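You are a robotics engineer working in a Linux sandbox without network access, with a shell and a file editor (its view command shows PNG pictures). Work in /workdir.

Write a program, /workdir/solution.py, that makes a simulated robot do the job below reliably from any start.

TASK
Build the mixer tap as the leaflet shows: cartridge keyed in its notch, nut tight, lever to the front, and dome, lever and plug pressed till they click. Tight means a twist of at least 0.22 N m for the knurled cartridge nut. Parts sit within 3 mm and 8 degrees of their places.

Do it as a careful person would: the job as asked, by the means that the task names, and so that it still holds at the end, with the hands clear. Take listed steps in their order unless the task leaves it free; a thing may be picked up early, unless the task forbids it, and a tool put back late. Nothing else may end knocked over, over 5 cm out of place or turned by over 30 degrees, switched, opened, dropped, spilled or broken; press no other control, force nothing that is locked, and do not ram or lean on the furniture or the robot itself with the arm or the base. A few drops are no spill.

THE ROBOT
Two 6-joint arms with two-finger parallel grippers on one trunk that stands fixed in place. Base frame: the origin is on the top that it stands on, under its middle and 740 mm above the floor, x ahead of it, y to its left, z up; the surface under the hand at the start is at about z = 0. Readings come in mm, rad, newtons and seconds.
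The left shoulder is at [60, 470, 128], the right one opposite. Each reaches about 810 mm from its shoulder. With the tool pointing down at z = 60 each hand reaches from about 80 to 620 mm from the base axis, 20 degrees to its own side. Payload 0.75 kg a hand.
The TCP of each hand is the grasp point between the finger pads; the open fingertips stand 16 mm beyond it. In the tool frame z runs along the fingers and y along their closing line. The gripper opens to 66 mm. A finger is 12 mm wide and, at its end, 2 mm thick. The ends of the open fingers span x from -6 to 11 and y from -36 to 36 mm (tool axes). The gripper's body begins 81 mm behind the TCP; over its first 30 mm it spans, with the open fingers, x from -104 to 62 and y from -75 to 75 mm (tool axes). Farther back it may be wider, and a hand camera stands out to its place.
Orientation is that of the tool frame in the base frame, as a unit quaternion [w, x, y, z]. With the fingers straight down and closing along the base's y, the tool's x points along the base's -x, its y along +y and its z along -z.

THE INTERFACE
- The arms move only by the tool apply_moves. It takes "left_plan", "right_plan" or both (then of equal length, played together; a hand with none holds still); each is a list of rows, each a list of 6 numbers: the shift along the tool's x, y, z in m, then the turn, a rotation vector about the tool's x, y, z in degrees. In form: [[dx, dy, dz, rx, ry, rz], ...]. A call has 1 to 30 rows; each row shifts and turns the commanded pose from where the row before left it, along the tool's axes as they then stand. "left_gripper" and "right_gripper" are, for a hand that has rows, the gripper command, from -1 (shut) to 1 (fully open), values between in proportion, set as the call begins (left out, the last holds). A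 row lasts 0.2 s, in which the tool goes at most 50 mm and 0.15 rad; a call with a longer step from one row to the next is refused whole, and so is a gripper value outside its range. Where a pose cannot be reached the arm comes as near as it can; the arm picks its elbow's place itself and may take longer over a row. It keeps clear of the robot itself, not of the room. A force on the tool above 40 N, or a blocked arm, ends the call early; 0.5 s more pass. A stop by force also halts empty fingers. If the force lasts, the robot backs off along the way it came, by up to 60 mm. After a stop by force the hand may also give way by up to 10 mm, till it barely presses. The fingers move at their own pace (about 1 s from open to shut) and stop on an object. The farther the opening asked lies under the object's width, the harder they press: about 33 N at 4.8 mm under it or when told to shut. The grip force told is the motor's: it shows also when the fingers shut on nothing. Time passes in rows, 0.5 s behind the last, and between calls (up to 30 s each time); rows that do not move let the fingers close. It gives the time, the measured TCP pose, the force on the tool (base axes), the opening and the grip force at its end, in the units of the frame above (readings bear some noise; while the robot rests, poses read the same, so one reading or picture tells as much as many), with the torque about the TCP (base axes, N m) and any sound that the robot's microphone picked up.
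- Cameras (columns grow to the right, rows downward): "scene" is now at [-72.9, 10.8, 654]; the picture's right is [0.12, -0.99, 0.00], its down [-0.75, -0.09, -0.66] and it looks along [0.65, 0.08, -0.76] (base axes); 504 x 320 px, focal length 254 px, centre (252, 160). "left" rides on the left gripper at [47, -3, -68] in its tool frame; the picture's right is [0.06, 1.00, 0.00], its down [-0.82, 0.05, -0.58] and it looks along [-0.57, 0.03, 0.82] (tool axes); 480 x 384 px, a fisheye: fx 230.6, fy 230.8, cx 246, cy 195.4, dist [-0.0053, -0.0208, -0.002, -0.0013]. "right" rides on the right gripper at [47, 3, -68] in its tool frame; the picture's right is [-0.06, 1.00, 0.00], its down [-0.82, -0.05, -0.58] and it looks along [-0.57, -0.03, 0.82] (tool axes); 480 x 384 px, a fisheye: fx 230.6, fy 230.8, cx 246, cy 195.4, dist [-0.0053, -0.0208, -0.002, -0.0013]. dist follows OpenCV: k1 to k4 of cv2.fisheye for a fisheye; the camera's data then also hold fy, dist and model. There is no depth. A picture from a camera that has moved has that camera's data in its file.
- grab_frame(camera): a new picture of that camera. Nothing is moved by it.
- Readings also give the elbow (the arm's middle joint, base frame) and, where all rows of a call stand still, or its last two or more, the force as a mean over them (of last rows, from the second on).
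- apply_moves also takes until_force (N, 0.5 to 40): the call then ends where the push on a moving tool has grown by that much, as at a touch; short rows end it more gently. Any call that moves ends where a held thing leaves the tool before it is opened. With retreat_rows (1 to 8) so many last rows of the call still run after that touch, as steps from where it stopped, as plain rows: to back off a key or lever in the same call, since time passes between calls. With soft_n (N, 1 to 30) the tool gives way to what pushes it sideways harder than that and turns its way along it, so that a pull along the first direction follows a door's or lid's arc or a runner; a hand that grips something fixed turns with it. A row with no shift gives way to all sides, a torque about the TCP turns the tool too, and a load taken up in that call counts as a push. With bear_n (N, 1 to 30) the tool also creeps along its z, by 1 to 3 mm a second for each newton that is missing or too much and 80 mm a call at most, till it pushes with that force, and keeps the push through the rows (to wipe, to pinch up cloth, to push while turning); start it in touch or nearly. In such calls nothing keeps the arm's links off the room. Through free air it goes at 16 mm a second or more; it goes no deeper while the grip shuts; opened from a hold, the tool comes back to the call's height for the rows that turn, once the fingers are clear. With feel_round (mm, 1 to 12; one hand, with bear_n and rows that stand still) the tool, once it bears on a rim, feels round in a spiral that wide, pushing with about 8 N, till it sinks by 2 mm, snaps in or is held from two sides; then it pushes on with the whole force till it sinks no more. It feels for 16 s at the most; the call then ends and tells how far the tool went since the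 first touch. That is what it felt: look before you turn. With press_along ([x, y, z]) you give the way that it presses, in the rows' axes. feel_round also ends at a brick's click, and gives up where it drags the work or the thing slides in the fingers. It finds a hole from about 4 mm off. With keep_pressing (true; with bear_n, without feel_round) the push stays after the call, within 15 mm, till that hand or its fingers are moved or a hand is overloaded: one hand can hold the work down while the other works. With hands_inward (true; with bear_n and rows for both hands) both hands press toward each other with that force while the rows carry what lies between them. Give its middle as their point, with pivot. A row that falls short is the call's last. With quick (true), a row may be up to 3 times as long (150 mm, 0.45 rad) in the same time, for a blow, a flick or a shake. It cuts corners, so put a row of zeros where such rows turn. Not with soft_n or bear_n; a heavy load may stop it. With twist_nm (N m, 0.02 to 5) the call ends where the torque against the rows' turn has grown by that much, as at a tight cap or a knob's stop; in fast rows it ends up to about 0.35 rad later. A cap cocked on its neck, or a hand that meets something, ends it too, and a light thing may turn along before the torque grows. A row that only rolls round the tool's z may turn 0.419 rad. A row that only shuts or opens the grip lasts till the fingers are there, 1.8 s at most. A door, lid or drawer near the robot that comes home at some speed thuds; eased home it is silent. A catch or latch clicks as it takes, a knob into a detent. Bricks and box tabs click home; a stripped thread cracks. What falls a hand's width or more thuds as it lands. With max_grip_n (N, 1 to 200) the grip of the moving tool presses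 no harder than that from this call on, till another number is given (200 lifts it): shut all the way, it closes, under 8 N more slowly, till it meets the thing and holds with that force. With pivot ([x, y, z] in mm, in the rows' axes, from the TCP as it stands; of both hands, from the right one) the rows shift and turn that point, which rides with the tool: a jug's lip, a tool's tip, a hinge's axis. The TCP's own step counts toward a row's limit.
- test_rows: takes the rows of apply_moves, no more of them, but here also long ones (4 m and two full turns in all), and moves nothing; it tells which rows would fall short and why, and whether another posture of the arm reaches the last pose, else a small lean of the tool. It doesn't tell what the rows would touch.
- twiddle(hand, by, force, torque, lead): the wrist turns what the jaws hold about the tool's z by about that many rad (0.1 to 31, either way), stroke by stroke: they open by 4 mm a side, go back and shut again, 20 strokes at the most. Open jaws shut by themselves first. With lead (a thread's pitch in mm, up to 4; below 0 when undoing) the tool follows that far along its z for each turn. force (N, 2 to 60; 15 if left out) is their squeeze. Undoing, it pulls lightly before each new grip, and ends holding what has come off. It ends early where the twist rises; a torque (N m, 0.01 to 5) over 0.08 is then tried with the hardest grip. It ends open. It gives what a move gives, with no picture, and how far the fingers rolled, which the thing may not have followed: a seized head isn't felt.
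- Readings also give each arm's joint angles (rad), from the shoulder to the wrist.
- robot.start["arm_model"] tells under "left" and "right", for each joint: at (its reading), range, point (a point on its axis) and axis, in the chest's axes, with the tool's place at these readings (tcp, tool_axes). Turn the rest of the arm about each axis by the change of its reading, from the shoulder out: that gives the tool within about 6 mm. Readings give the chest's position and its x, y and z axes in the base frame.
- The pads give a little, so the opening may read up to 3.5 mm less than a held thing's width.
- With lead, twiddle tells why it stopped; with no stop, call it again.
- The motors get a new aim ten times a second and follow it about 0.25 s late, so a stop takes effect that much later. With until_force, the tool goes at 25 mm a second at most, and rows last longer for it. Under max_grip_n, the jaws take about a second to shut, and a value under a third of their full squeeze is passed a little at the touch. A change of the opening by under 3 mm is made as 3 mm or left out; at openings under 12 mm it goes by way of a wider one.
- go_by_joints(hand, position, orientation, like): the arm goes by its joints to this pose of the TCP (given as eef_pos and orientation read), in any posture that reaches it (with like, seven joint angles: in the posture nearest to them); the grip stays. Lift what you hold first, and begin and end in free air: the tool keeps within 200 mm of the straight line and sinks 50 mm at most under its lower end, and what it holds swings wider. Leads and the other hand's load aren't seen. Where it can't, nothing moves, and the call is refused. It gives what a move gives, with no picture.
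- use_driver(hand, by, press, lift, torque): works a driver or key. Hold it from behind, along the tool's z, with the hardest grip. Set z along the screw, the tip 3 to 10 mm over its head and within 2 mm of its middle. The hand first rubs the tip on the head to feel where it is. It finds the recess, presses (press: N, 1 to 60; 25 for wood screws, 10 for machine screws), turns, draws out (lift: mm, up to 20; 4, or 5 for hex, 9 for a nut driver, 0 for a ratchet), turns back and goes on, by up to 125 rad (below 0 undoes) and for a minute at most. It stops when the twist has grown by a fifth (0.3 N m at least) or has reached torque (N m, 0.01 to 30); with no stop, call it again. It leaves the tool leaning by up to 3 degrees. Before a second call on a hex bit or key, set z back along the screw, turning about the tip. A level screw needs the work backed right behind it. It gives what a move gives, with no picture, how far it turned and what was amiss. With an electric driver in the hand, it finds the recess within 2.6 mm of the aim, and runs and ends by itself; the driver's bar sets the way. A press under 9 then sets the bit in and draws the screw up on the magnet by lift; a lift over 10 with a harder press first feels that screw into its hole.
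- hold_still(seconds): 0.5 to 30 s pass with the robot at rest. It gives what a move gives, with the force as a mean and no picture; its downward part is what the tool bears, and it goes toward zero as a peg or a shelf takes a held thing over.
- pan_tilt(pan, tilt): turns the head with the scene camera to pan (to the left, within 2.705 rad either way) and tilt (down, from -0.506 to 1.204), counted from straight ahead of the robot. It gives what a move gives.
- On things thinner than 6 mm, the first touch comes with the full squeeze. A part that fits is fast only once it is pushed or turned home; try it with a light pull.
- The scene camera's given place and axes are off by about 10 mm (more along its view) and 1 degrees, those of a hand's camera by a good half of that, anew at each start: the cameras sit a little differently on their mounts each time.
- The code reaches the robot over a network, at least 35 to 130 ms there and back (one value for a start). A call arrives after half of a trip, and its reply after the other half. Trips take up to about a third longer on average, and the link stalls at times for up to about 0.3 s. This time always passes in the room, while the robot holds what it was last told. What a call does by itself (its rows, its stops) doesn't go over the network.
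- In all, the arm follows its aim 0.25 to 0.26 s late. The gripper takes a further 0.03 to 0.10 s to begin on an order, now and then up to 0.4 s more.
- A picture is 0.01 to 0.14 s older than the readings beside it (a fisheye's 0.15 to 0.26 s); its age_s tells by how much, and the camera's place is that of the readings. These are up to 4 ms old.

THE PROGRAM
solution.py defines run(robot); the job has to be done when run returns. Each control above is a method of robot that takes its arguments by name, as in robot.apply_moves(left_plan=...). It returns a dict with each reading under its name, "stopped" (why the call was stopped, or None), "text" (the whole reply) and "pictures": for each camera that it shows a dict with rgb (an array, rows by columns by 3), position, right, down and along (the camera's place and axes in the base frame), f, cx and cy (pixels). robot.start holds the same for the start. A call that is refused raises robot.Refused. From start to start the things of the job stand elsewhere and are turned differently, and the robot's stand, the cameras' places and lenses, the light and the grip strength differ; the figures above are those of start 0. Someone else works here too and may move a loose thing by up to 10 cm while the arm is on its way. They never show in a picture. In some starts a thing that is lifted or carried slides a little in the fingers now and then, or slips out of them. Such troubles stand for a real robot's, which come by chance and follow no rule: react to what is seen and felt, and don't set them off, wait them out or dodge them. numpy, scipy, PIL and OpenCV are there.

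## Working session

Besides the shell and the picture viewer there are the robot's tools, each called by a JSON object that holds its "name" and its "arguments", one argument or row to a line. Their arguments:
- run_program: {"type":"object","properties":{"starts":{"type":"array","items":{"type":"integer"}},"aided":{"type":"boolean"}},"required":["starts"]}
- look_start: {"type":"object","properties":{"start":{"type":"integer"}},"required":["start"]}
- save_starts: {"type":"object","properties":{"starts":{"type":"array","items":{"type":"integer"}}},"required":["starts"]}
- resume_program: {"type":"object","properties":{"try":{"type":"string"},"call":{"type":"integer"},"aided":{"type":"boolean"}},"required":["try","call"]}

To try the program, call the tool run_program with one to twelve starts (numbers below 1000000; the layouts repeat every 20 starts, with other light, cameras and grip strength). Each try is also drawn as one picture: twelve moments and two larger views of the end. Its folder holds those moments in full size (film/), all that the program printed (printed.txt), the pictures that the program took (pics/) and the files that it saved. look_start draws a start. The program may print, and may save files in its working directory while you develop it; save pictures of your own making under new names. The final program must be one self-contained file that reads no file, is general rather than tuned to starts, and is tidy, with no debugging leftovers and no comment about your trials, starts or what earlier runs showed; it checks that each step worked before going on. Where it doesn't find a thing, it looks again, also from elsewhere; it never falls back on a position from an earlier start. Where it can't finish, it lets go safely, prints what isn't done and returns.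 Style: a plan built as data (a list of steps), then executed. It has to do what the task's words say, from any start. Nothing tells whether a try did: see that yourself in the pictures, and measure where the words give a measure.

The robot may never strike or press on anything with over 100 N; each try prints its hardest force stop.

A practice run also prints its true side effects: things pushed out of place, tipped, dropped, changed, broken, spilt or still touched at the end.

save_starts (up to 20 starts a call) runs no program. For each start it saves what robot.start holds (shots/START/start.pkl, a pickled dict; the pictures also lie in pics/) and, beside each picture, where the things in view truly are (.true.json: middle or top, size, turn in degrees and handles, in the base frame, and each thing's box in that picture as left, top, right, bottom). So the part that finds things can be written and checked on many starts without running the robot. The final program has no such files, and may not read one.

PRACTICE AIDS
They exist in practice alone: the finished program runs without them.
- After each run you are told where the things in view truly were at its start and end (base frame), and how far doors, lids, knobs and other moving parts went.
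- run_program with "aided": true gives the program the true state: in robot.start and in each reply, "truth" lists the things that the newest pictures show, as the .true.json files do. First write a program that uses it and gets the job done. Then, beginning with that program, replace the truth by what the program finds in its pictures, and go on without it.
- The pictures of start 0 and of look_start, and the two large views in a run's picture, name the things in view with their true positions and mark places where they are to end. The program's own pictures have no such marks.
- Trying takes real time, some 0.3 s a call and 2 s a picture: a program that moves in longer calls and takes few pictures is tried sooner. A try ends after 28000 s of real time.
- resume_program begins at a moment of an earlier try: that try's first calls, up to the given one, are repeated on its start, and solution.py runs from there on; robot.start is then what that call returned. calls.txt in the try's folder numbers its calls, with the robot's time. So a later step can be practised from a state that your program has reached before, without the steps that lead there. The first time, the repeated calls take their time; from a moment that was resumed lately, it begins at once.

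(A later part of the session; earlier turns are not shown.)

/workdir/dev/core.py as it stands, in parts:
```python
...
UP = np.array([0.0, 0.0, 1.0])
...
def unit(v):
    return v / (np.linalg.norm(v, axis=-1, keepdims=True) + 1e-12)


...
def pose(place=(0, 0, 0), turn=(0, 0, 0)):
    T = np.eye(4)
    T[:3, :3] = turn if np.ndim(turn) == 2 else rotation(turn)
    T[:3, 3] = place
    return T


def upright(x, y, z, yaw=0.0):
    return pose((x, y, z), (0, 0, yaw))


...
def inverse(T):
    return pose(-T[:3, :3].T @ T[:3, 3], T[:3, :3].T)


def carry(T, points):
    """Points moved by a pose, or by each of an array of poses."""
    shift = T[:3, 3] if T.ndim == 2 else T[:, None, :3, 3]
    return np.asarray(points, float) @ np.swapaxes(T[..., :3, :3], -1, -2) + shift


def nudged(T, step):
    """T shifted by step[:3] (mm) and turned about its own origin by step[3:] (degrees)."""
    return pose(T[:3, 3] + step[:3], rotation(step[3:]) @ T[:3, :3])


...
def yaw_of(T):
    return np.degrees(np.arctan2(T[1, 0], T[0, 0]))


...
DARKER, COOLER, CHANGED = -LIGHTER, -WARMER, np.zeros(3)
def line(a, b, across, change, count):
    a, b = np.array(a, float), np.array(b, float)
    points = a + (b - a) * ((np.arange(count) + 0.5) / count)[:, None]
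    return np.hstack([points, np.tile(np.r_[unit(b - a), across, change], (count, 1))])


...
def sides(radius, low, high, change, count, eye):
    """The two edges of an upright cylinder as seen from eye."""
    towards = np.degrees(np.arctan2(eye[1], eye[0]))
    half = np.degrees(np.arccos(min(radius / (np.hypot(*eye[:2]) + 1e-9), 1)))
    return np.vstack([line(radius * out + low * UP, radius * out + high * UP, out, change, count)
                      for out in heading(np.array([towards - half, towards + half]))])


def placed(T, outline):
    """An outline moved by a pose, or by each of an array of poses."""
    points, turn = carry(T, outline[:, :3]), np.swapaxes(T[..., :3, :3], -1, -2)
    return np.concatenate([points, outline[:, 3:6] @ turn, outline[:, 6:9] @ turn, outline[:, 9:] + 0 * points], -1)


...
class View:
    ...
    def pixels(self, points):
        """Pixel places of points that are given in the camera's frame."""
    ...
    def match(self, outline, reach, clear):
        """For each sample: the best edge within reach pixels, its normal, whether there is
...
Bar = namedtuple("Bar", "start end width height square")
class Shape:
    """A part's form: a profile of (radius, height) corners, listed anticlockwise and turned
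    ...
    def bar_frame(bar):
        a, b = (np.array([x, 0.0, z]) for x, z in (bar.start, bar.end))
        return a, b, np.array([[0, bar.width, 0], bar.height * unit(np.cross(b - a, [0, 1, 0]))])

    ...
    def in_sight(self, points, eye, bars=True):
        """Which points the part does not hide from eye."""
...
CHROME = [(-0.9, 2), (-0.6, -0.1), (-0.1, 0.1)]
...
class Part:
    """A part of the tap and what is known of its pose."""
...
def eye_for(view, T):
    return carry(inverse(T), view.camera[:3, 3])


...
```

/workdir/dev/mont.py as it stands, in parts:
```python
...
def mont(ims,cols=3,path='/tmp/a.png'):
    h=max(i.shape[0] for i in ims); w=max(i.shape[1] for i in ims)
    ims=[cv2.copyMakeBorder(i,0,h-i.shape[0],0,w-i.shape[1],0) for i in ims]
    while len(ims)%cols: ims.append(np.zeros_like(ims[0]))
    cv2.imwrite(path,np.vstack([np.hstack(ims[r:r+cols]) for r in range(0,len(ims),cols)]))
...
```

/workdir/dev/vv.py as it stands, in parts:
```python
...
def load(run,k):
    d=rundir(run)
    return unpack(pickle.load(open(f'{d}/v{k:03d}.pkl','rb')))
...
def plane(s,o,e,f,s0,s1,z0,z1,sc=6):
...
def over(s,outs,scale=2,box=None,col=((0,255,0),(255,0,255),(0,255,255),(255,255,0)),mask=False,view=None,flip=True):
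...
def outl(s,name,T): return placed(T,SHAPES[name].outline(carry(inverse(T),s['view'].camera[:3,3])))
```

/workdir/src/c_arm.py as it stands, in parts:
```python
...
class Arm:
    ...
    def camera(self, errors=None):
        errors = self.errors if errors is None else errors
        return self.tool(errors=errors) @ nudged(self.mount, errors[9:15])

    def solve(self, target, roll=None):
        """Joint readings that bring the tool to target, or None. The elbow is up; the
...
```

```bash
cd /workdir/dev; cat mont.py; cat > /tmp/l1.py <<'EOF'
import sys; sys.path.insert(0,'/workdir/dev')
from vv import *
ims=[]
for run,ks in (('032_start0',(140,147,149)),('032_start6',(112,119,122)),('032_start11',(158,165,167))):
    for k in ks:
        s=load(run,k)
        T=[p for n,p in s['parts'] if n=='lever'][0]
        print(run,k,s['tag'],s['view'].camera[:3,3],T[:3,3],yaw_of(T))
        ims.append(over(s,[outl(s,'lever',T)],3,box=(carry(T,[30,0,20]),75)))
mont(ims,3)
EOF
python /tmp/l1.py
```

```text
import cv2,numpy as np,pickle,sys
def mont(ims,cols=3,path='/tmp/a.png'):
    h=max(i.shape[0] for i in ims); w=max(i.shape[1] for i in ims)
    ims=[cv2.copyMakeBorder(i,0,h-i.shape[0],0,w-i.shape[1],0) for i in ims]
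    while len(ims)%cols: ims.append(np.zeros_like(ims[0]))
    cv2.imwrite(path,np.vstack([np.hstack(ims[r:r+cols]) for r in range(0,len(ims),cols)]))
def bgr(s): return np.ascontiguousarray(s['pic']['rgb'][...,::-1])
def label(im,t):
    im=np.ascontiguousarray(im); cv2.putText(im,str(t),(4,16),0,0.55,(0,0,0),3); cv2.putText(im,str(t),(4,16),0,0.55,(0,255,255),1); return im
032_start0 140 check lever [-56.96 -40.96 243.56] [ -0.19  -0.16 146.74] 179.7692729960903
032_start0 147 hold plug [-36.17 -63.89 267.39] [ -0.89  -0.57 148.  ] 179.75870521148383
032_start0 149 hold plug [-34.15 -63.75 238.42] [ -0.81  -0.42 147.48] -179.23828927819443
032_start6 112 check lever [-50.47 -31.28 242.45] [  0.36   0.51 146.55] -179.96705493284875
032_start6 119 hold plug [-27.04 -54.39 270.96] [  0.04   0.36 148.  ] -179.62872008693515
032_start6 122 check plug [-24.08 -54.83 266.12] [  0.62   0.63 147.29] -178.79119916670962
032_start11 158 check lever [-44.89 -36.41 246.93] [ -1.68  -0.92 145.17] 179.72172754503126
032_start11 165 hold plug [-30.35 -59.89 270.7 ] [ -1.72  -2.19 148.  ] -177.86785247416842
032_start11 167 hold plug [-29.92 -57.66 247.27] [ -0.14  -0.22 146.83] -177.7123691978669
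```

View /tmp/a.png

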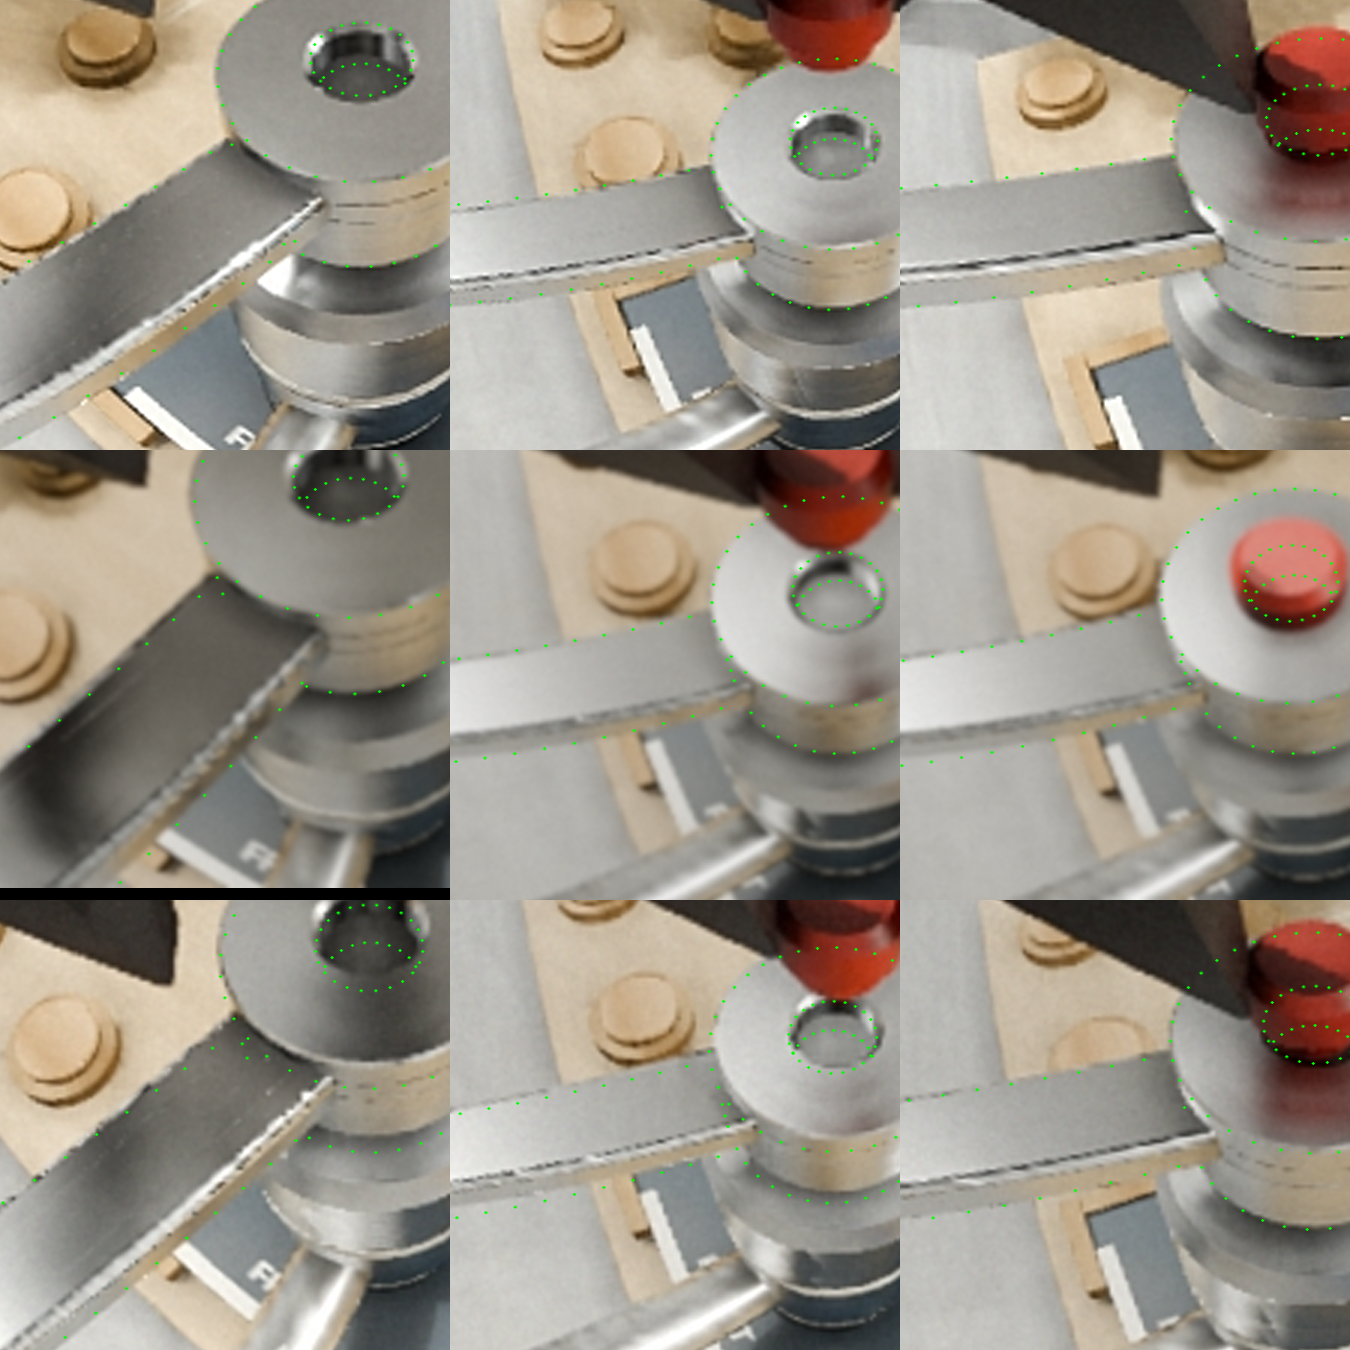

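```bash
cd /workdir/dev; cat > /tmp/l2.py <<'EOF'
import sys; sys.path.insert(0,'/workdir/dev')
from vv import *
ims=[]
for run,k in (('032_start0',140),('032_start0',147),('032_start6',119)):
    s=load(run,k)
    # planes y=-8 (near side) and y=+8 (far side), lever frame x = -X
    for y in (-8.5,8.5):
        ims.append(plane(s,[0,y,148],[-1,0,0],UP,-25,105,-5,50,5.2))
for run,k in (('032_start0',147),('032_start6',119)):
    s=load(run,k)
    ims.append(plane(s,[0,0,148+24.5],[-1,0,0],[0,1,0],-25,105,-27,27,5.2))
mont(ims,2)
EOF
python /tmp/l2.py
```

```text
(no output)
```

View /tmp/a.png

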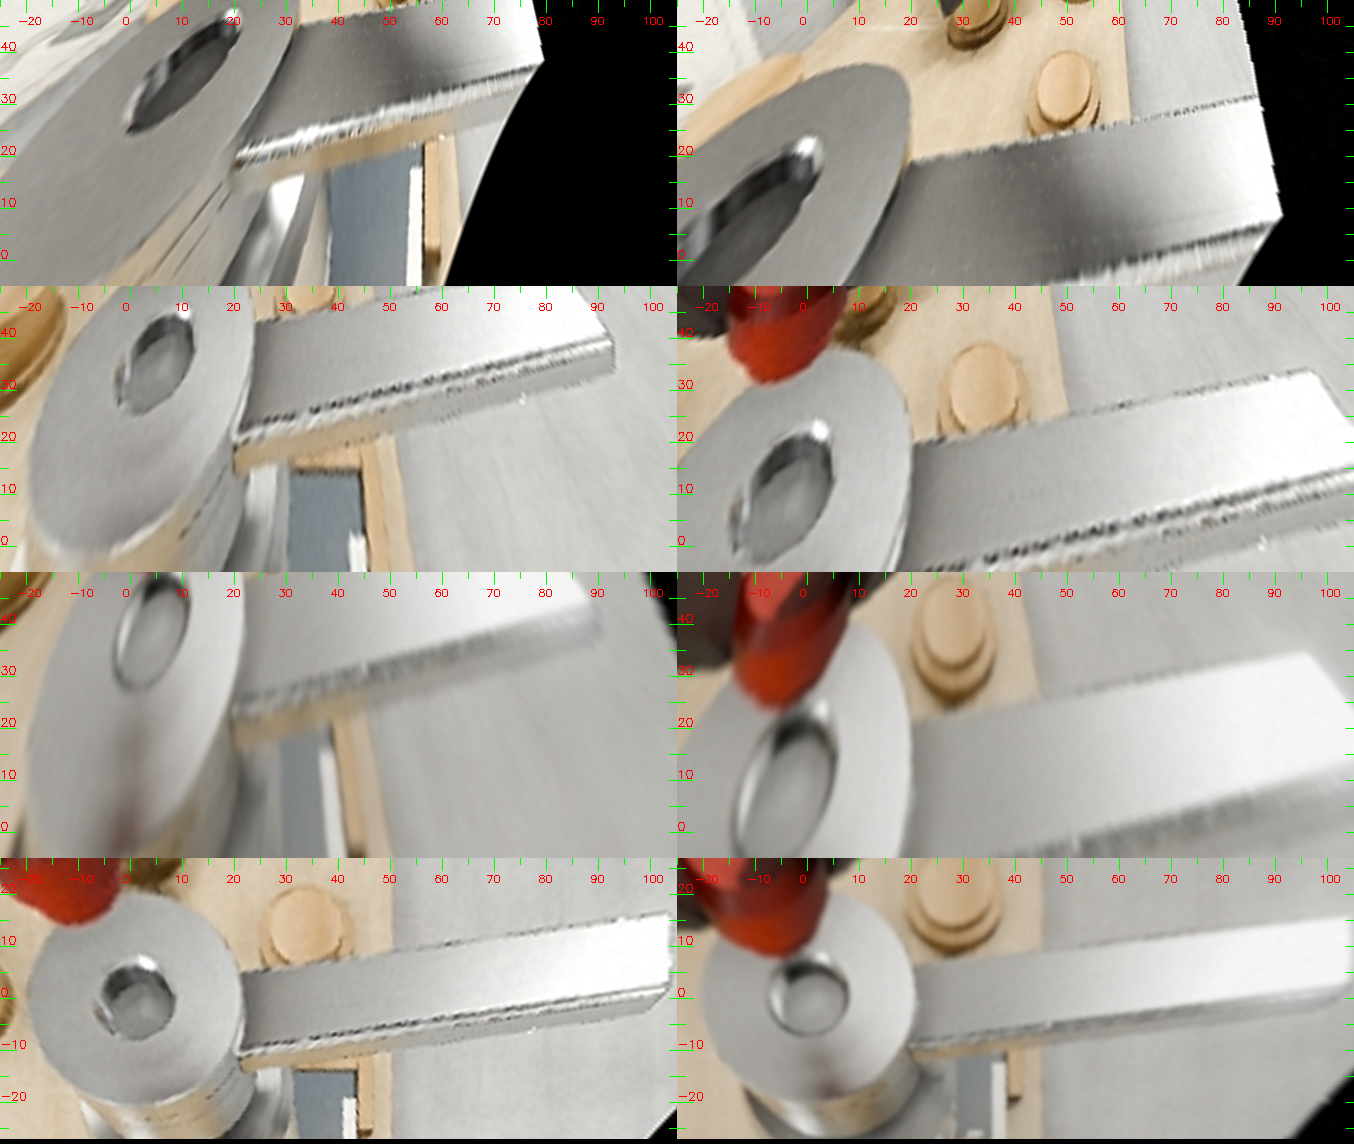

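```bash
cd /workdir/dev; head -c 3500 shape.py; echo; for s in 0 6 11; do grep -E "look .*(lever|plug)" ../runs/032_start$s/log.txt | cut -c1-90 | awk '{printf "%s:%s_%s ", $4,$5,$6}'; echo; done; grep -E "spot|hold|inspect|turn|TROUBLE|found" ../runs/032_start11/log.txt | grep -v " look " | sed -n '/dome/,$p' | grep -A22 "found lever" | cut -c1-200 | tail -50
```

```text
from core import *
Bar = namedtuple("Bar", "start end width height square")


class Shape:
    """A part's form: a profile of (radius, height) corners, listed anticlockwise and turned
    about z, and straight bars in the plane y = 0."""

    def __init__(self, profile, bars=()):
        self.profile, self.bars = np.array(profile, float), bars
        self.radius, self.height = self.profile.max(0)
        self.filled = np.zeros((400, 200), np.uint8)
        cv2.fillPoly(self.filled, [np.round(4 * self.profile + [0, 20]).astype(np.int32)], 1)
        self.filled = cv2.erode(self.filled, np.ones((3, 3)))
        following = np.roll(self.profile, -1, 0)
        normals = unit((following - self.profile) @ [[0, -1], [1, 0]])
        rims, faces = [], []
        for index, (corner, end, before, after) in enumerate(zip(self.profile, following, np.roll(normals, 1, 0), normals)):
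            if corner[0] > 0 and before @ after < 0.97:
                out = heading(np.arange(0.0, 360, 10 if corner[0] > 15 else 15))
                rims.append([[r * o + z * UP for r, z in (corner, before, after)] for o in out])
            count = int(np.ceil((np.linalg.norm(end - corner) - 3) / 14))
            for middle in np.linspace(corner, end, 2 * count + 1)[1::2]:
                if middle[0] > 0:
                    faces.append([[*(middle[0] * o + middle[1] * UP), *(after[0] * o + after[1] * UP), index] for o in heading(np.arange(0.0, 360, 20))])
        self.rims, self.faces = np.vstack(rims), np.vstack(faces)
        self.walls = [((a[0] + b[0]) / 2, a[1], b[1]) for a, b, normal in zip(self.profile, following, normals)
                      if normal[0] > 0.99 and b[1] - a[1] > 4]

    def holds(self, points):
        rows = np.clip(4 * points[..., 2] + 20.5, 0, 399).astype(int)
        columns = np.minimum(4 * np.hypot(points[..., 0], points[..., 1]) + 0.5, 199).astype(int)
        inside = self.filled[rows, columns] > 0
        for bar in self.bars:
            along, offset = np.subtract(bar.end, bar.start), points[..., ::2] - bar.start
            inside |= (np.abs(offset @ along / (along @ along) - 0.5) < 0.5) & (
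                (points[..., 1] / bar.width) ** 2 + (offset @ unit(along[::-1] * [-1, 1]) / bar.height) ** 2 < 0.85)
        return inside

    def in_sight(self, points, eye):
        steps = np.r_[1.5:30:1.5, 30:170:4][:, None]
        return ~self.holds(points[:, None] + unit(eye - points)[:, None] * steps).any(1)

    def outline(self, eye, change=CHANGED):
        points, before, after = self.rims.transpose(1, 0, 2)
        facing = np.array([(normal * unit(eye - points)).sum(1) > 0.05 for normal in (before, after)])
        outer = (facing[0] != facing[1]) & (((before + after) * points)[:, :2].sum(1) > 0)
        edges = [np.hstack([points, unit(np.cross(UP, points)), unit(before + after), np.outer(outer, change)])[facing.any(0)]]
        edges += [sides(radius, low + 1, high - 1, change, int(high - low) // 5 + 1, eye) for radius, low, high in self.walls]
        for bar in self.bars:
            a, b = (np.array([x, 0, z]) for x, z in (bar.start, bar.end))
            axes = np.array([[0, bar.width, 0], bar.height * unit(np.cross(b - a, [0, 1, 0]))])
            across = unit(np.cross(b - a, eye - a))
            reach = (np.sign if bar.square else unit)(axes @ across) @ axes
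            edges += [line(a + way * reach, b + way * reach, way * across, change, int(np.linalg.norm(b - a) / 6) + 3) for way in (1, -1)]
        edges = np
101:spot_lever 102:spot_lever 103:spot_lever 104:hold_lever 105:hold_lever 106:hold_lever 107:hold_lever 108:hold_lever 109:hold_lever 110:hold_lever 111:hold_lever 112:check_lever 131:spot_lever 132:spot_lever 133:spot_lever 134:hold_lever 135:hold_lever 136:hold_lever 137:hold_lever 138:hold_lever 139:hold_lever 140:check_lever 141:spot_plug 142:spot_plug 143:spot_plug 144:hold_plug 145:hold_plug 146:hold_plug 147:hold_plug 148:hold_plug 149:hold_plug 150:check_plug 153:turn_lever 
103:spot_lever 104:spot_lever 105:spot_lever 106:hold_lever 107:hold_lever 108:hold_lever 109:hold_lever 110:hold_lever 111:hold_lever 112:check_lever 113:spot_plug 114:spot_plug 115:spot_plug 116:hold_plug 117:hold_plug 118:hold_plug 119:hold_plug 120:hold_plug 121:hold_plug 122:check_plug 125:turn_lever 
120:spot_lever 121:spot_lever 122:spot_lever 133:spot_lever 134:spot_lever 135:spot_lever 136:hold_lever 137:hold_lever 148:spot_lever 149:spot_lever 150:spot_lever 151:hold_lever 152:hold_lever 153:hold_lever 154:hold_lever 155:hold_lever 156:hold_lever 157:hold_lever 158:check_lever 159:spot_plug 160:spot_plug 161:spot_plug 162:hold_plug 163:hold_plug 164:hold_plug 165:hold_plug 166:hold_plug 167:hold_plug 168:check_plug 171:turn_lever 
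[411 559s] found plug [  55.54 -225.05   11.34] yaw 0 tilt 1.5 0.71
[411 559s] found lever [ 151.27 -101.     10.46] yaw 67 tilt 1.0 0.6
[411 559s] found dome [  -7.51 -154.67   12.93] yaw -2 tilt 1.2 0.59
[415 568s]    spot [  -7.97 -154.29   12.3 ] [-0.45  0.37 -0.62  0.09  0.83  0.03] 96 0.75 0.73 | ERR [0.9 0.8 0.3] tilt 0
[417 570s]    spot [  -8.13 -154.64   12.3 ] [-0.16 -0.35 -0.    0.11  0.19 -0.07] 94 0.75 0.73 | ERR [0.8 0.4 0.3] tilt 0
[420 572s]    spot [  -8.45 -154.44   12.44] [-0.32  0.2   0.14 -0.07  0.08  0.08] 75 0.71 0.69 | ERR [0.5 0.6 0.4] tilt 0
[422 574s]    hold 56.8 [-0.27 -0.48 -0.33 -0.13  0.07  0.18] 64 0.67 0.65 tilt 0.2 | ERR [0.1 0.5 0.8] tilt 0
[424 575s]    hold 56.8 [-0.    0.03 -0.04  0.02 -0.02 -0.01] 58 0.62 0.6 tilt 0.1 | ERR [0.4 0.7 0.2] tilt 0
[426 577s]    hold 56.8 [-0.16  0.1   0.16 -0.2  -0.15  0.09] 53 0.56 0.55 tilt 0.4 | ERR [0.8 0.5 0.1] tilt 0
[428 581s]    hold 56.8 [ 0.2  -0.05 -0.13  0.07  0.1  -0.03] 65 0.69 0.67 tilt 0.0 | ERR [0.3 0.3 1.1] tilt 0
[432 585s]    hold 56.8 [-0.04 -0.02  0.04  0.03  0.   -0.01] 65 0.7 0.67 tilt 0.0 | ERR [0.6 0.6 0.6] tilt 0
[438 590s]    hold 56.8 [-0.22  0.02 -0.03 -0.07 -0.61  0.01] 65 0.7 0.67 tilt 0.8 | ERR [0.4 0.8 1.5] tilt 1
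[443 595s]    hold 56.8 [-0.13 -0.08  0.06  0.03 -0.27 -0.03] 71 0.75 0.73 tilt 0.8 | ERR [0.6 1.1 1.2] tilt 1
[454 607s]    inspect dome [-0.39 -0.53 99.46] tilt 0.5 yaw 9.9 75 0.73 [0.71 0.71 0.2  0.22 0.2 ] | ERR [0.8 0.5 0.5] tilt 0
[458 616s]    spot [ 151.94 -103.87    9.21] [ 0.67 -2.88 -1.24 -7.47 -1.52 -2.32] 68 0.62 0.6 | ERR [ 1.9 -1.1 -6.7] tilt 0 dyaw -2
[460 618s]    spot [ 151.61 -105.42    8.8 ] [-0.32 -1.54 -0.41 -1.78  2.8  -2.27] 60 0.55 0.53 | ERR [ 3.7 -2.9 -9. ] tilt 0 dyaw -4
[463 620s]    spot [ 151.23 -106.46    7.79] [-0.38 -1.05 -1.01  2.84  0.79 -1.57] 37 0.36 0.35 | ERR [ 4.5 -5.1 -8.6] tilt 0 dyaw -6
[463 620s] TROUBLE lever the lever is no longer where it was
[498 665s] found plug [  55.67 -225.     11.81] yaw 0 tilt 1.7 0.69
[498 665s] found lever [ 151.39 -101.02   10.91] yaw 67 tilt 1.6 0.6
[502 674s]    spot [ 150.44 -101.58   10.45] [-0.94 -0.56 -0.46 -3.45  2.62 -2.01] 58 0.51 0.5 | ERR [ 1.4  0.2 -4.2] tilt 0 dyaw -2
[504 675s]    spot [ 150.34 -100.64   10.98] [-0.11  0.95  0.53  0.58 -0.01  1.56] 56 0.52 0.5 | ERR [ 0.4  1.4 -3.3] tilt 0 dyaw -0
[508 679s]    spot [150.84 -99.47  11.23] [ 0.5   1.17  0.25  1.38 -0.79 -0.42] 47 0.46 0.45 | ERR [ 0.9  2.  -2. ] tilt 0 dyaw -1
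[510 681s]    hold 40.3 [ 0.4  -0.22 -0.94 -1.35 -0.14  0.76] 45 0.53 0.51 tilt 2.1 | ERR [ 0.3  2.3 -0.7] tilt 0 dyaw -1
[512 682s]    hold 40.3 [-1.31  0.01  1.22  2.   -0.2  -0.07] 43 0.51 0.49 tilt 2.6 | ERR [ 1.1  1.7 -2.4] tilt 2 dyaw -1
[513 685s] TROUBLE lever the lever could not be lifted
[551 733s] found plug [  55.64 -225.11   11.6 ] yaw 0 tilt 1.9 0.69
[551 733s] found lever [ 163.2  -114.54   10.78] yaw 62 tilt 0.2 0.61
[555 742s]    spot [ 162.47 -115.12   11.  ] [-0.74 -0.58  0.22 -3.44  1.57 -1.13] 63 0.56 0.55 | ERR [ 1.   1.2 -3.3] tilt 0 dyaw -1
[557 744s]    spot [ 162.81 -114.57   11.29] [ 0.35  0.56  0.29  0.28 -0.46 -0.1 ] 52 0.49 0.47 | ERR [ 1.3  1.6 -2.7] tilt 0 dyaw -1
[560 746s]    spot [ 162.86 -114.71   10.77] [ 0.04 -0.14 -0.52  1.91 -0.98  1.3 ] 55 0.54 0.52 | ERR [ 0.3  1.3 -1.8] tilt 0 dyaw -0
[562 748s]    hold 40.6 [ 0.    0.25  0.03  0.7  -0.17  0.19] 43 0.5 0.48 tilt 1.5 | ERR [ 0.9  0.3 -2.2] tilt 0 dyaw -0
[564 749s]    hold 40.6 [ 0.43 -0.17 -0.37  0.24  0.49 -0.25] 46 0.55 0.53 tilt 0.9 | ERR [ 1.   1.6 -1.6] tilt 1 dyaw -0
[566 751s]    hold 40.6 [-0.16  0.11  0.13  0.02 -0.28  0.19] 45 0.53 0.51 tilt 0.9 | ERR [ 0.7  1.2 -2.2] tilt 1 dyaw -0
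[569 758s]    hold 40.6 [ 0.92  0.08 -0.66  0.57  1.61 -0.99] 41 0.5 0.48 tilt 1.8 | ERR [ 0.3  0.  -0.4] tilt 1 dyaw 1
[572 760s]    hold 40.6 [ 0.06 -0.09 -0.14  0.07  0.03 -0.01] 42 0.51 0.49 tilt 0.1 | ERR [-0.7  1.  -0.6] tilt 2 dyaw 0
[579 767s]    hold 40.6 [-1.13 -0.2   0.69  2.04 -4.68  3.63] 41 0.48 0.46 tilt 4.9 | ERR [-0.6  3.9 -2.2] tilt 4 dyaw -4
[583 771s]    hold 40.6 [-0.59 -0.06  0.24 -0.51 -0.42  0.24] 39 0.46 0.44 tilt 0.8 | ERR [-0.4  4.2 -1.5] tilt 3 dyaw -4
[592 781s]    inspect lever [  0.03  -0.41 148.17] tilt 2.3 yaw -177.9 65 0.59 [0.57 0.49 0.19] | ERR [ 0.7  0.9 -0.6] tilt 0 dyaw 0
[596 788s]    spot [  55.09 -225.28   12.72] [-0.55 -0.17  1.12 -0.04  0.21 -0.31] 48 0.71 0.68 | ERR [-0.1  0.8  0.7] tilt 0
[598 789s]    spot [  54.76 -225.35   12.69] [-0.32 -0.07 -0.04 -0.    0.08 -0.11] 46 0.69 0.66 | ERR [-0.4  0.8  0.7] tilt 0
[601 792s]    spot [  55.26 -225.01   11.85] [ 0.5   0.34 -0.84  0.17  0.28 -0.03] 43 0.67 0.64 | ERR [ 0.1  1.1 -0.2] tilt 0
[603 793s]    hold 16.5 [-0.35  1.09  0.16 -0.52 -0.3   0.24] 31 0.73 0.68 tilt 0.8 | ERR [ 0.6  1.  -0.3] tilt 0
[605 795s]    hold 16.5 [-0.11  0.05  0.1  -0.26 -0.26  0.12] 31 0.73 0.68 tilt 0.3 | ERR [ 0.4  0.8 -0.3] tilt 1
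[607 796s]    hold 16.5 [-0.09 -0.02  0.16 -0.05  0.1   0.02] 31 0.74 0.69 tilt 0.2 | ERR [ 0.5  0.7 -0.5] tilt 1
[609 801s]    hold 16.5 [ 0.34  0.04 -0.38  0.04  0.7  -0.02] 29 0.69 0.65 tilt 1.1 | ERR [ 0.3  1.1 -0.3] tilt 1
[612 803s]    hold 16.5 [-0.13 -0.08  0.28  0.    0.04 -0.  ] 29 0.68 0.64 tilt 0.2 | ERR [ 0.7  1.4 -0.6] tilt 0
[615 805s]    hold 16.5 [ 0.28 -0.19 -0.49  0.53 -0.04 -0.25] 25 0.62 0.58 tilt 0.5 | ERR [ 1.2  0.6 -0.1] tilt 0
[624 817s]    inspect plug [ -0.2   -0.93 167.76] tilt 0.8 yaw 17.8 50 0.83 [0.79 0.79] | ERR [0.7 0.  1.8] tilt 0
[628 824s]    turn spout -165.1 67 0.68 0.66 | ERR [ 0.6  1.6 -0. ] tilt 1 dyaw -0
```

```bash
cd /workdir/dev; cat > lfit.py <<'EOF'
import sys; sys.path.insert(0,'/workdir/dev')
from vv import *
from harness import true_parts
# params: r_bot, r_top, z_top, r_hole, z_hole, z_floor, z0(bar start), z1(bar end), x1, w, h, zbot
names='r_bot r_top z_top r_hole z_hole z_floor z0 z1 x1 w h zbot'.split()
p0=np.array([20.3,20.5,24.3,7.3,24.3,17,18.2,35.3,94,7.8,3.2,0.])
def mk(p):
    return Shape([(6,p[11]),(p[0],p[11]),(p[1],p[2]),(p[3],p[4]),(p[3],p[5]),(0,p[5]),(0,14),(6,14)],CHANGED,CHROME,(0,2),[Bar((22,p[6]),(p[8],p[7]),p[9],p[10],True)])
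def raw(sh,eye,base):
    pts,b,a=sh.rims.transpose(1,0,2)
    p_,b_,a_=base.rims.transpose(1,0,2)
    facing=np.array([(n*unit(eye-p_)).sum(1)>0.05 for n in (b_,a_)]).any(0)
    E=[np.hstack([pts,unit(np.cross(UP,pts)),unit(b+a),0*pts])[facing]]
    E+=[sides(r,l,h,CHANGED,5,eye) for r,l,h in sh.walls]
    for bar in sh.bars:
        a,b,ax=sh.bar_frame(bar);across=unit(np.cross(b-a,eye-a));reach=np.sign(ax@across)@ax
        E+=[line(a+w*reach,b+w*reach,w*across,CHANGED,15) for w in(1,-1)]
        E.append(line(b+ax[1]*np.sign(ax[1,2])-ax[0],b+ax[1]*np.sign(ax[1,2])+ax[0],unit(b-a),CHANGED,4))
    return np.vstack(E)
def views():
    out=[]
    for run,ks in (('032_start0',(101,102,103,140,147,148,149,150,153,96,97,98,99,100)),('032_start6',(103,104,105,112,119,120,121,122,125)),('032_start11',(120,121,122,133,134,135,148,149,150,158,165,166,167,168,171))):
        for k in ks:
            s=load(run,k);s['id']=(run,k)
            ts=[t for t in s['truth'] if t['name']=='tap lever']
            if not ts or not s['view'].registered: continue
            t=ts[0];c=np.array(t['centre'])-[275,s['y0'],0]
            T=pose(c,(0,0,t['yaw']-90))@pose((-37,0,-19))
            if t['tilt']>1: continue
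            if np.hypot(*T[:2,3])<5: T=upright(0,0,148,t['yaw']-90)
            s['T']=T;out.append(s)
    return out
if __name__=='__main__':
    V=views();p=p0.copy();nud=np.zeros((len(V),6))
    sp=np.array([.5,.5,1,1,1,3,2,2,3,1,1,.7]);sn=np.array([.8,.8,.6,.2,.2,.7])
    for reach in (6,5,4,3,3,2,2,2):
        base=mk(p);per=[mk(p+1e-3*e) for e in np.eye(len(p))]
        n=len(p)+6*len(V);H=np.diag(np.r_[1/sp**2,np.tile(1/sn**2,len(V))]);g=H@np.r_[p-p0,nud.ravel()];tot=0
        for i,s in enumerate(V):
            v=s['view'];T=nudged(s['T'],nud[i]);eye=eye_for(v,T);o=raw(base,eye,base);m=base.in_sight(o[:,:3],eye)
            others=[Part(nm,P) for nm,P in s['parts'] if nm=='plug']
            for q in others: m&=q.shape.in_sight(carry(inverse(q.pose)@T,o[:,:3]),eye_for(v,q.pose))
            C=inverse(v.camera);e,nr,f,ins=v.match(placed(C@T,o[m]),reach,v.clear)
            def miss(sh,TT): return ((v.pixels(carry(C@TT,raw(sh,eye,base)[m,:3]))-e)*nr).sum(1)
            r=miss(base,T);J=np.zeros((len(r),n))
            for j,sh in enumerate(per):J[:,j]=(miss(sh,T)-r)/1e-3
            for j,d in enumerate(np.eye(6)):J[:,len(p)+6*i+j]=(miss(base,nudged(T,1e-3*d))-r)/1e-3
            w=f/(1+(3*r/reach)**2);H+=J.T@(J*w[:,None]);g+=J.T@(w*r);s['share']=(f*np.exp(-r**2)).sum()/max(ins.sum(),1);tot+=s['share']
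        st=-np.linalg.solve(H,g);p+=st[:len(p)];nud+=st[len(p):].reshape(-1,6)
        print(reach,round(tot/len(V),3),dict(zip(names,p.round(1).tolist())))
    for s,d in zip(V,nud):print(s['id'],s['tag'],round(s['share'],2),d)
    sh=mk(p)
    mont([over(s,[placed(nudged(s['T'],d),(lambda o,eye:o[sh.in_sight(o[:,:3],eye)])(raw(sh,eye_for(s['view'],s['T']),sh),eye_for(s['view'],s['T'])))],2,box=(carry(s['T'],[25,0,20]),85)) for s,d in list(zip(V,nud))[::3]],4)
EOF
python lfit.py
```

```text
6 0.305 {'r_bot': 20.5, 'r_top': 20.7, 'z_top': 23.9, 'r_hole': 7.4, 'z_hole': 23.5, 'z_floor': 17.8, 'z0': 17.8, 'z1': 33.9, 'x1': 94.9, 'w': 7.3, 'h': 3.3, 'zbot': -0.3}
5 0.487 {'r_bot': 20.7, 'r_top': 20.7, 'z_top': 23.9, 'r_hole': 7.5, 'z_hole': 23.0, 'z_floor': 17.9, 'z0': 17.7, 'z1': 33.2, 'x1': 95.2, 'w': 7.0, 'h': 3.5, 'zbot': 0.0}
4 0.581 {'r_bot': 20.7, 'r_top': 20.7, 'z_top': 23.9, 'r_hole': 7.4, 'z_hole': 22.8, 'z_floor': 17.9, 'z0': 17.8, 'z1': 33.0, 'x1': 95.3, 'w': 6.9, 'h': 3.7, 'zbot': -0.1}
3 0.619 {'r_bot': 20.8, 'r_top': 20.7, 'z_top': 23.9, 'r_hole': 7.4, 'z_hole': 22.7, 'z_floor': 17.8, 'z0': 17.9, 'z1': 33.0, 'x1': 95.3, 'w': 6.8, 'h': 3.7, 'zbot': -0.0}
3 0.628 {'r_bot': 20.8, 'r_top': 20.7, 'z_top': 23.9, 'r_hole': 7.4, 'z_hole': 22.7, 'z_floor': 17.8, 'z0': 18.0, 'z1': 32.9, 'x1': 95.4, 'w': 6.8, 'h': 3.8, 'zbot': -0.0}
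2 0.642 {'r_bot': 20.9, 'r_top': 20.7, 'z_top': 23.9, 'r_hole': 7.4, 'z_hole': 22.7, 'z_floor': 17.7, 'z0': 18.0, 'z1': 32.8, 'x1': 95.5, 'w': 6.8, 'h': 3.8, 'zbot': 0.1}
2 0.645 {'r_bot': 20.9, 'r_top': 20.7, 'z_top': 23.9, 'r_hole': 7.4, 'z_hole': 22.7, 'z_floor': 17.7, 'z0': 18.1, 'z1': 32.7, 'x1': 95.6, 'w': 6.7, 'h': 3.8, 'zbot': 0.1}
2 0.651 {'r_bot': 20.9, 'r_top': 20.7, 'z_top': 23.9, 'r_hole': 7.4, 'z_hole': 22.7, 'z_floor': 17.7, 'z0': 18.1, 'z1': 32.6, 'x1': 95.7, 'w': 6.8, 'h': 3.7, 'zbot': 0.1}
('032_start0', 140) check lever 0.7 [-0.38 -0.11 -0.01 -0.04  0.01  0.15]
('032_start0', 147) hold plug 0.68 [-0.45  0.53 -0.25 -0.05 -0.07  0.39]
('032_start0', 148) hold plug 0.61 [-0.57 -0.04 -0.17 -0.04 -0.06  0.37]
('032_start0', 149) hold plug 0.6 [-0.35 -0.   -0.1  -0.06 -0.04  0.48]
('032_start0', 150) check plug 0.64 [-0.62  0.01 -0.13 -0.01 -0.05  0.27]
('032_start0', 153) turn lever 0.6 [-0.27  0.08 -0.14  0.01  0.02  0.49]
('032_start6', 112) check lever 0.6 [ 0.06  1.01  0.45 -0.   -0.04  0.13]
('032_start6', 119) hold plug 0.66 [ 0.05  0.97  0.05  0.01 -0.02  0.1 ]
('032_start6', 120) hold plug 0.66 [ 0.67  0.77 -0.1  -0.07 -0.01  0.18]
('032_start6', 121) hold plug 0.65 [ 0.46  0.75 -0.14 -0.08  0.02  0.17]
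('032_start6', 122) check plug 0.68 [ 0.55  0.73  0.21 -0.    0.01  0.22]
('032_start6', 125) turn lever 0.7 [ 0.7   1.02  0.24  0.01  0.04 -0.39]
('032_start11', 120) spot lever 0.71 [ 0.31  0.65 -0.12 -0.07 -0.   -0.42]
('032_start11', 121) spot lever 0.58 [ 0.65  0.79 -0.16 -0.04  0.04  0.  ]
('032_start11', 122) spot lever 0.53 [ 0.53  0.64 -0.13  0.01  0.09  0.46]
('032_start11', 133) spot lever 0.68 [ 0.51  0.61 -0.15 -0.07 -0.   -0.21]
('032_start11', 134) spot lever 0.66 [ 0.32  1.24  0.12 -0.1  -0.   -0.61]
('032_start11', 135) spot lever 0.59 [ 0.71  0.46 -0.41  0.02  0.06  0.56]
('032_start11', 148) spot lever 0.72 [ 0.41  1.33 -0.18 -0.05  0.01 -0.61]
('032_start11', 149) spot lever 0.69 [ 0.55  1.24 -0.23 -0.01  0.03 -0.44]
('032_start11', 150) spot lever 0.63 [ 0.36  0.8  -0.33  0.04  0.06  0.2 ]
('032_start11', 158) check lever 0.68 [-0.07  0.35  0.64 -0.05 -0.04  0.13]
('032_start11', 165) hold plug 0.7 [ 0.16  0.13  0.01 -0.01 -0.02  0.21]
('032_start11', 166) hold plug 0.64 [-0.08  0.26  0.32 -0.07  0.01  0.16]
('032_start11', 167) hold plug 0.63 [-0.01  0.18  0.41 -0.07  0.02  0.26]
('032_start11', 168) check plug 0.65 [ 0.09 -0.01  0.3  -0.    0.    0.08]
('032_start11', 171) turn lever 0.71 [-0.93  0.07 -0.9   0.02  0.03 -0.26]
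```

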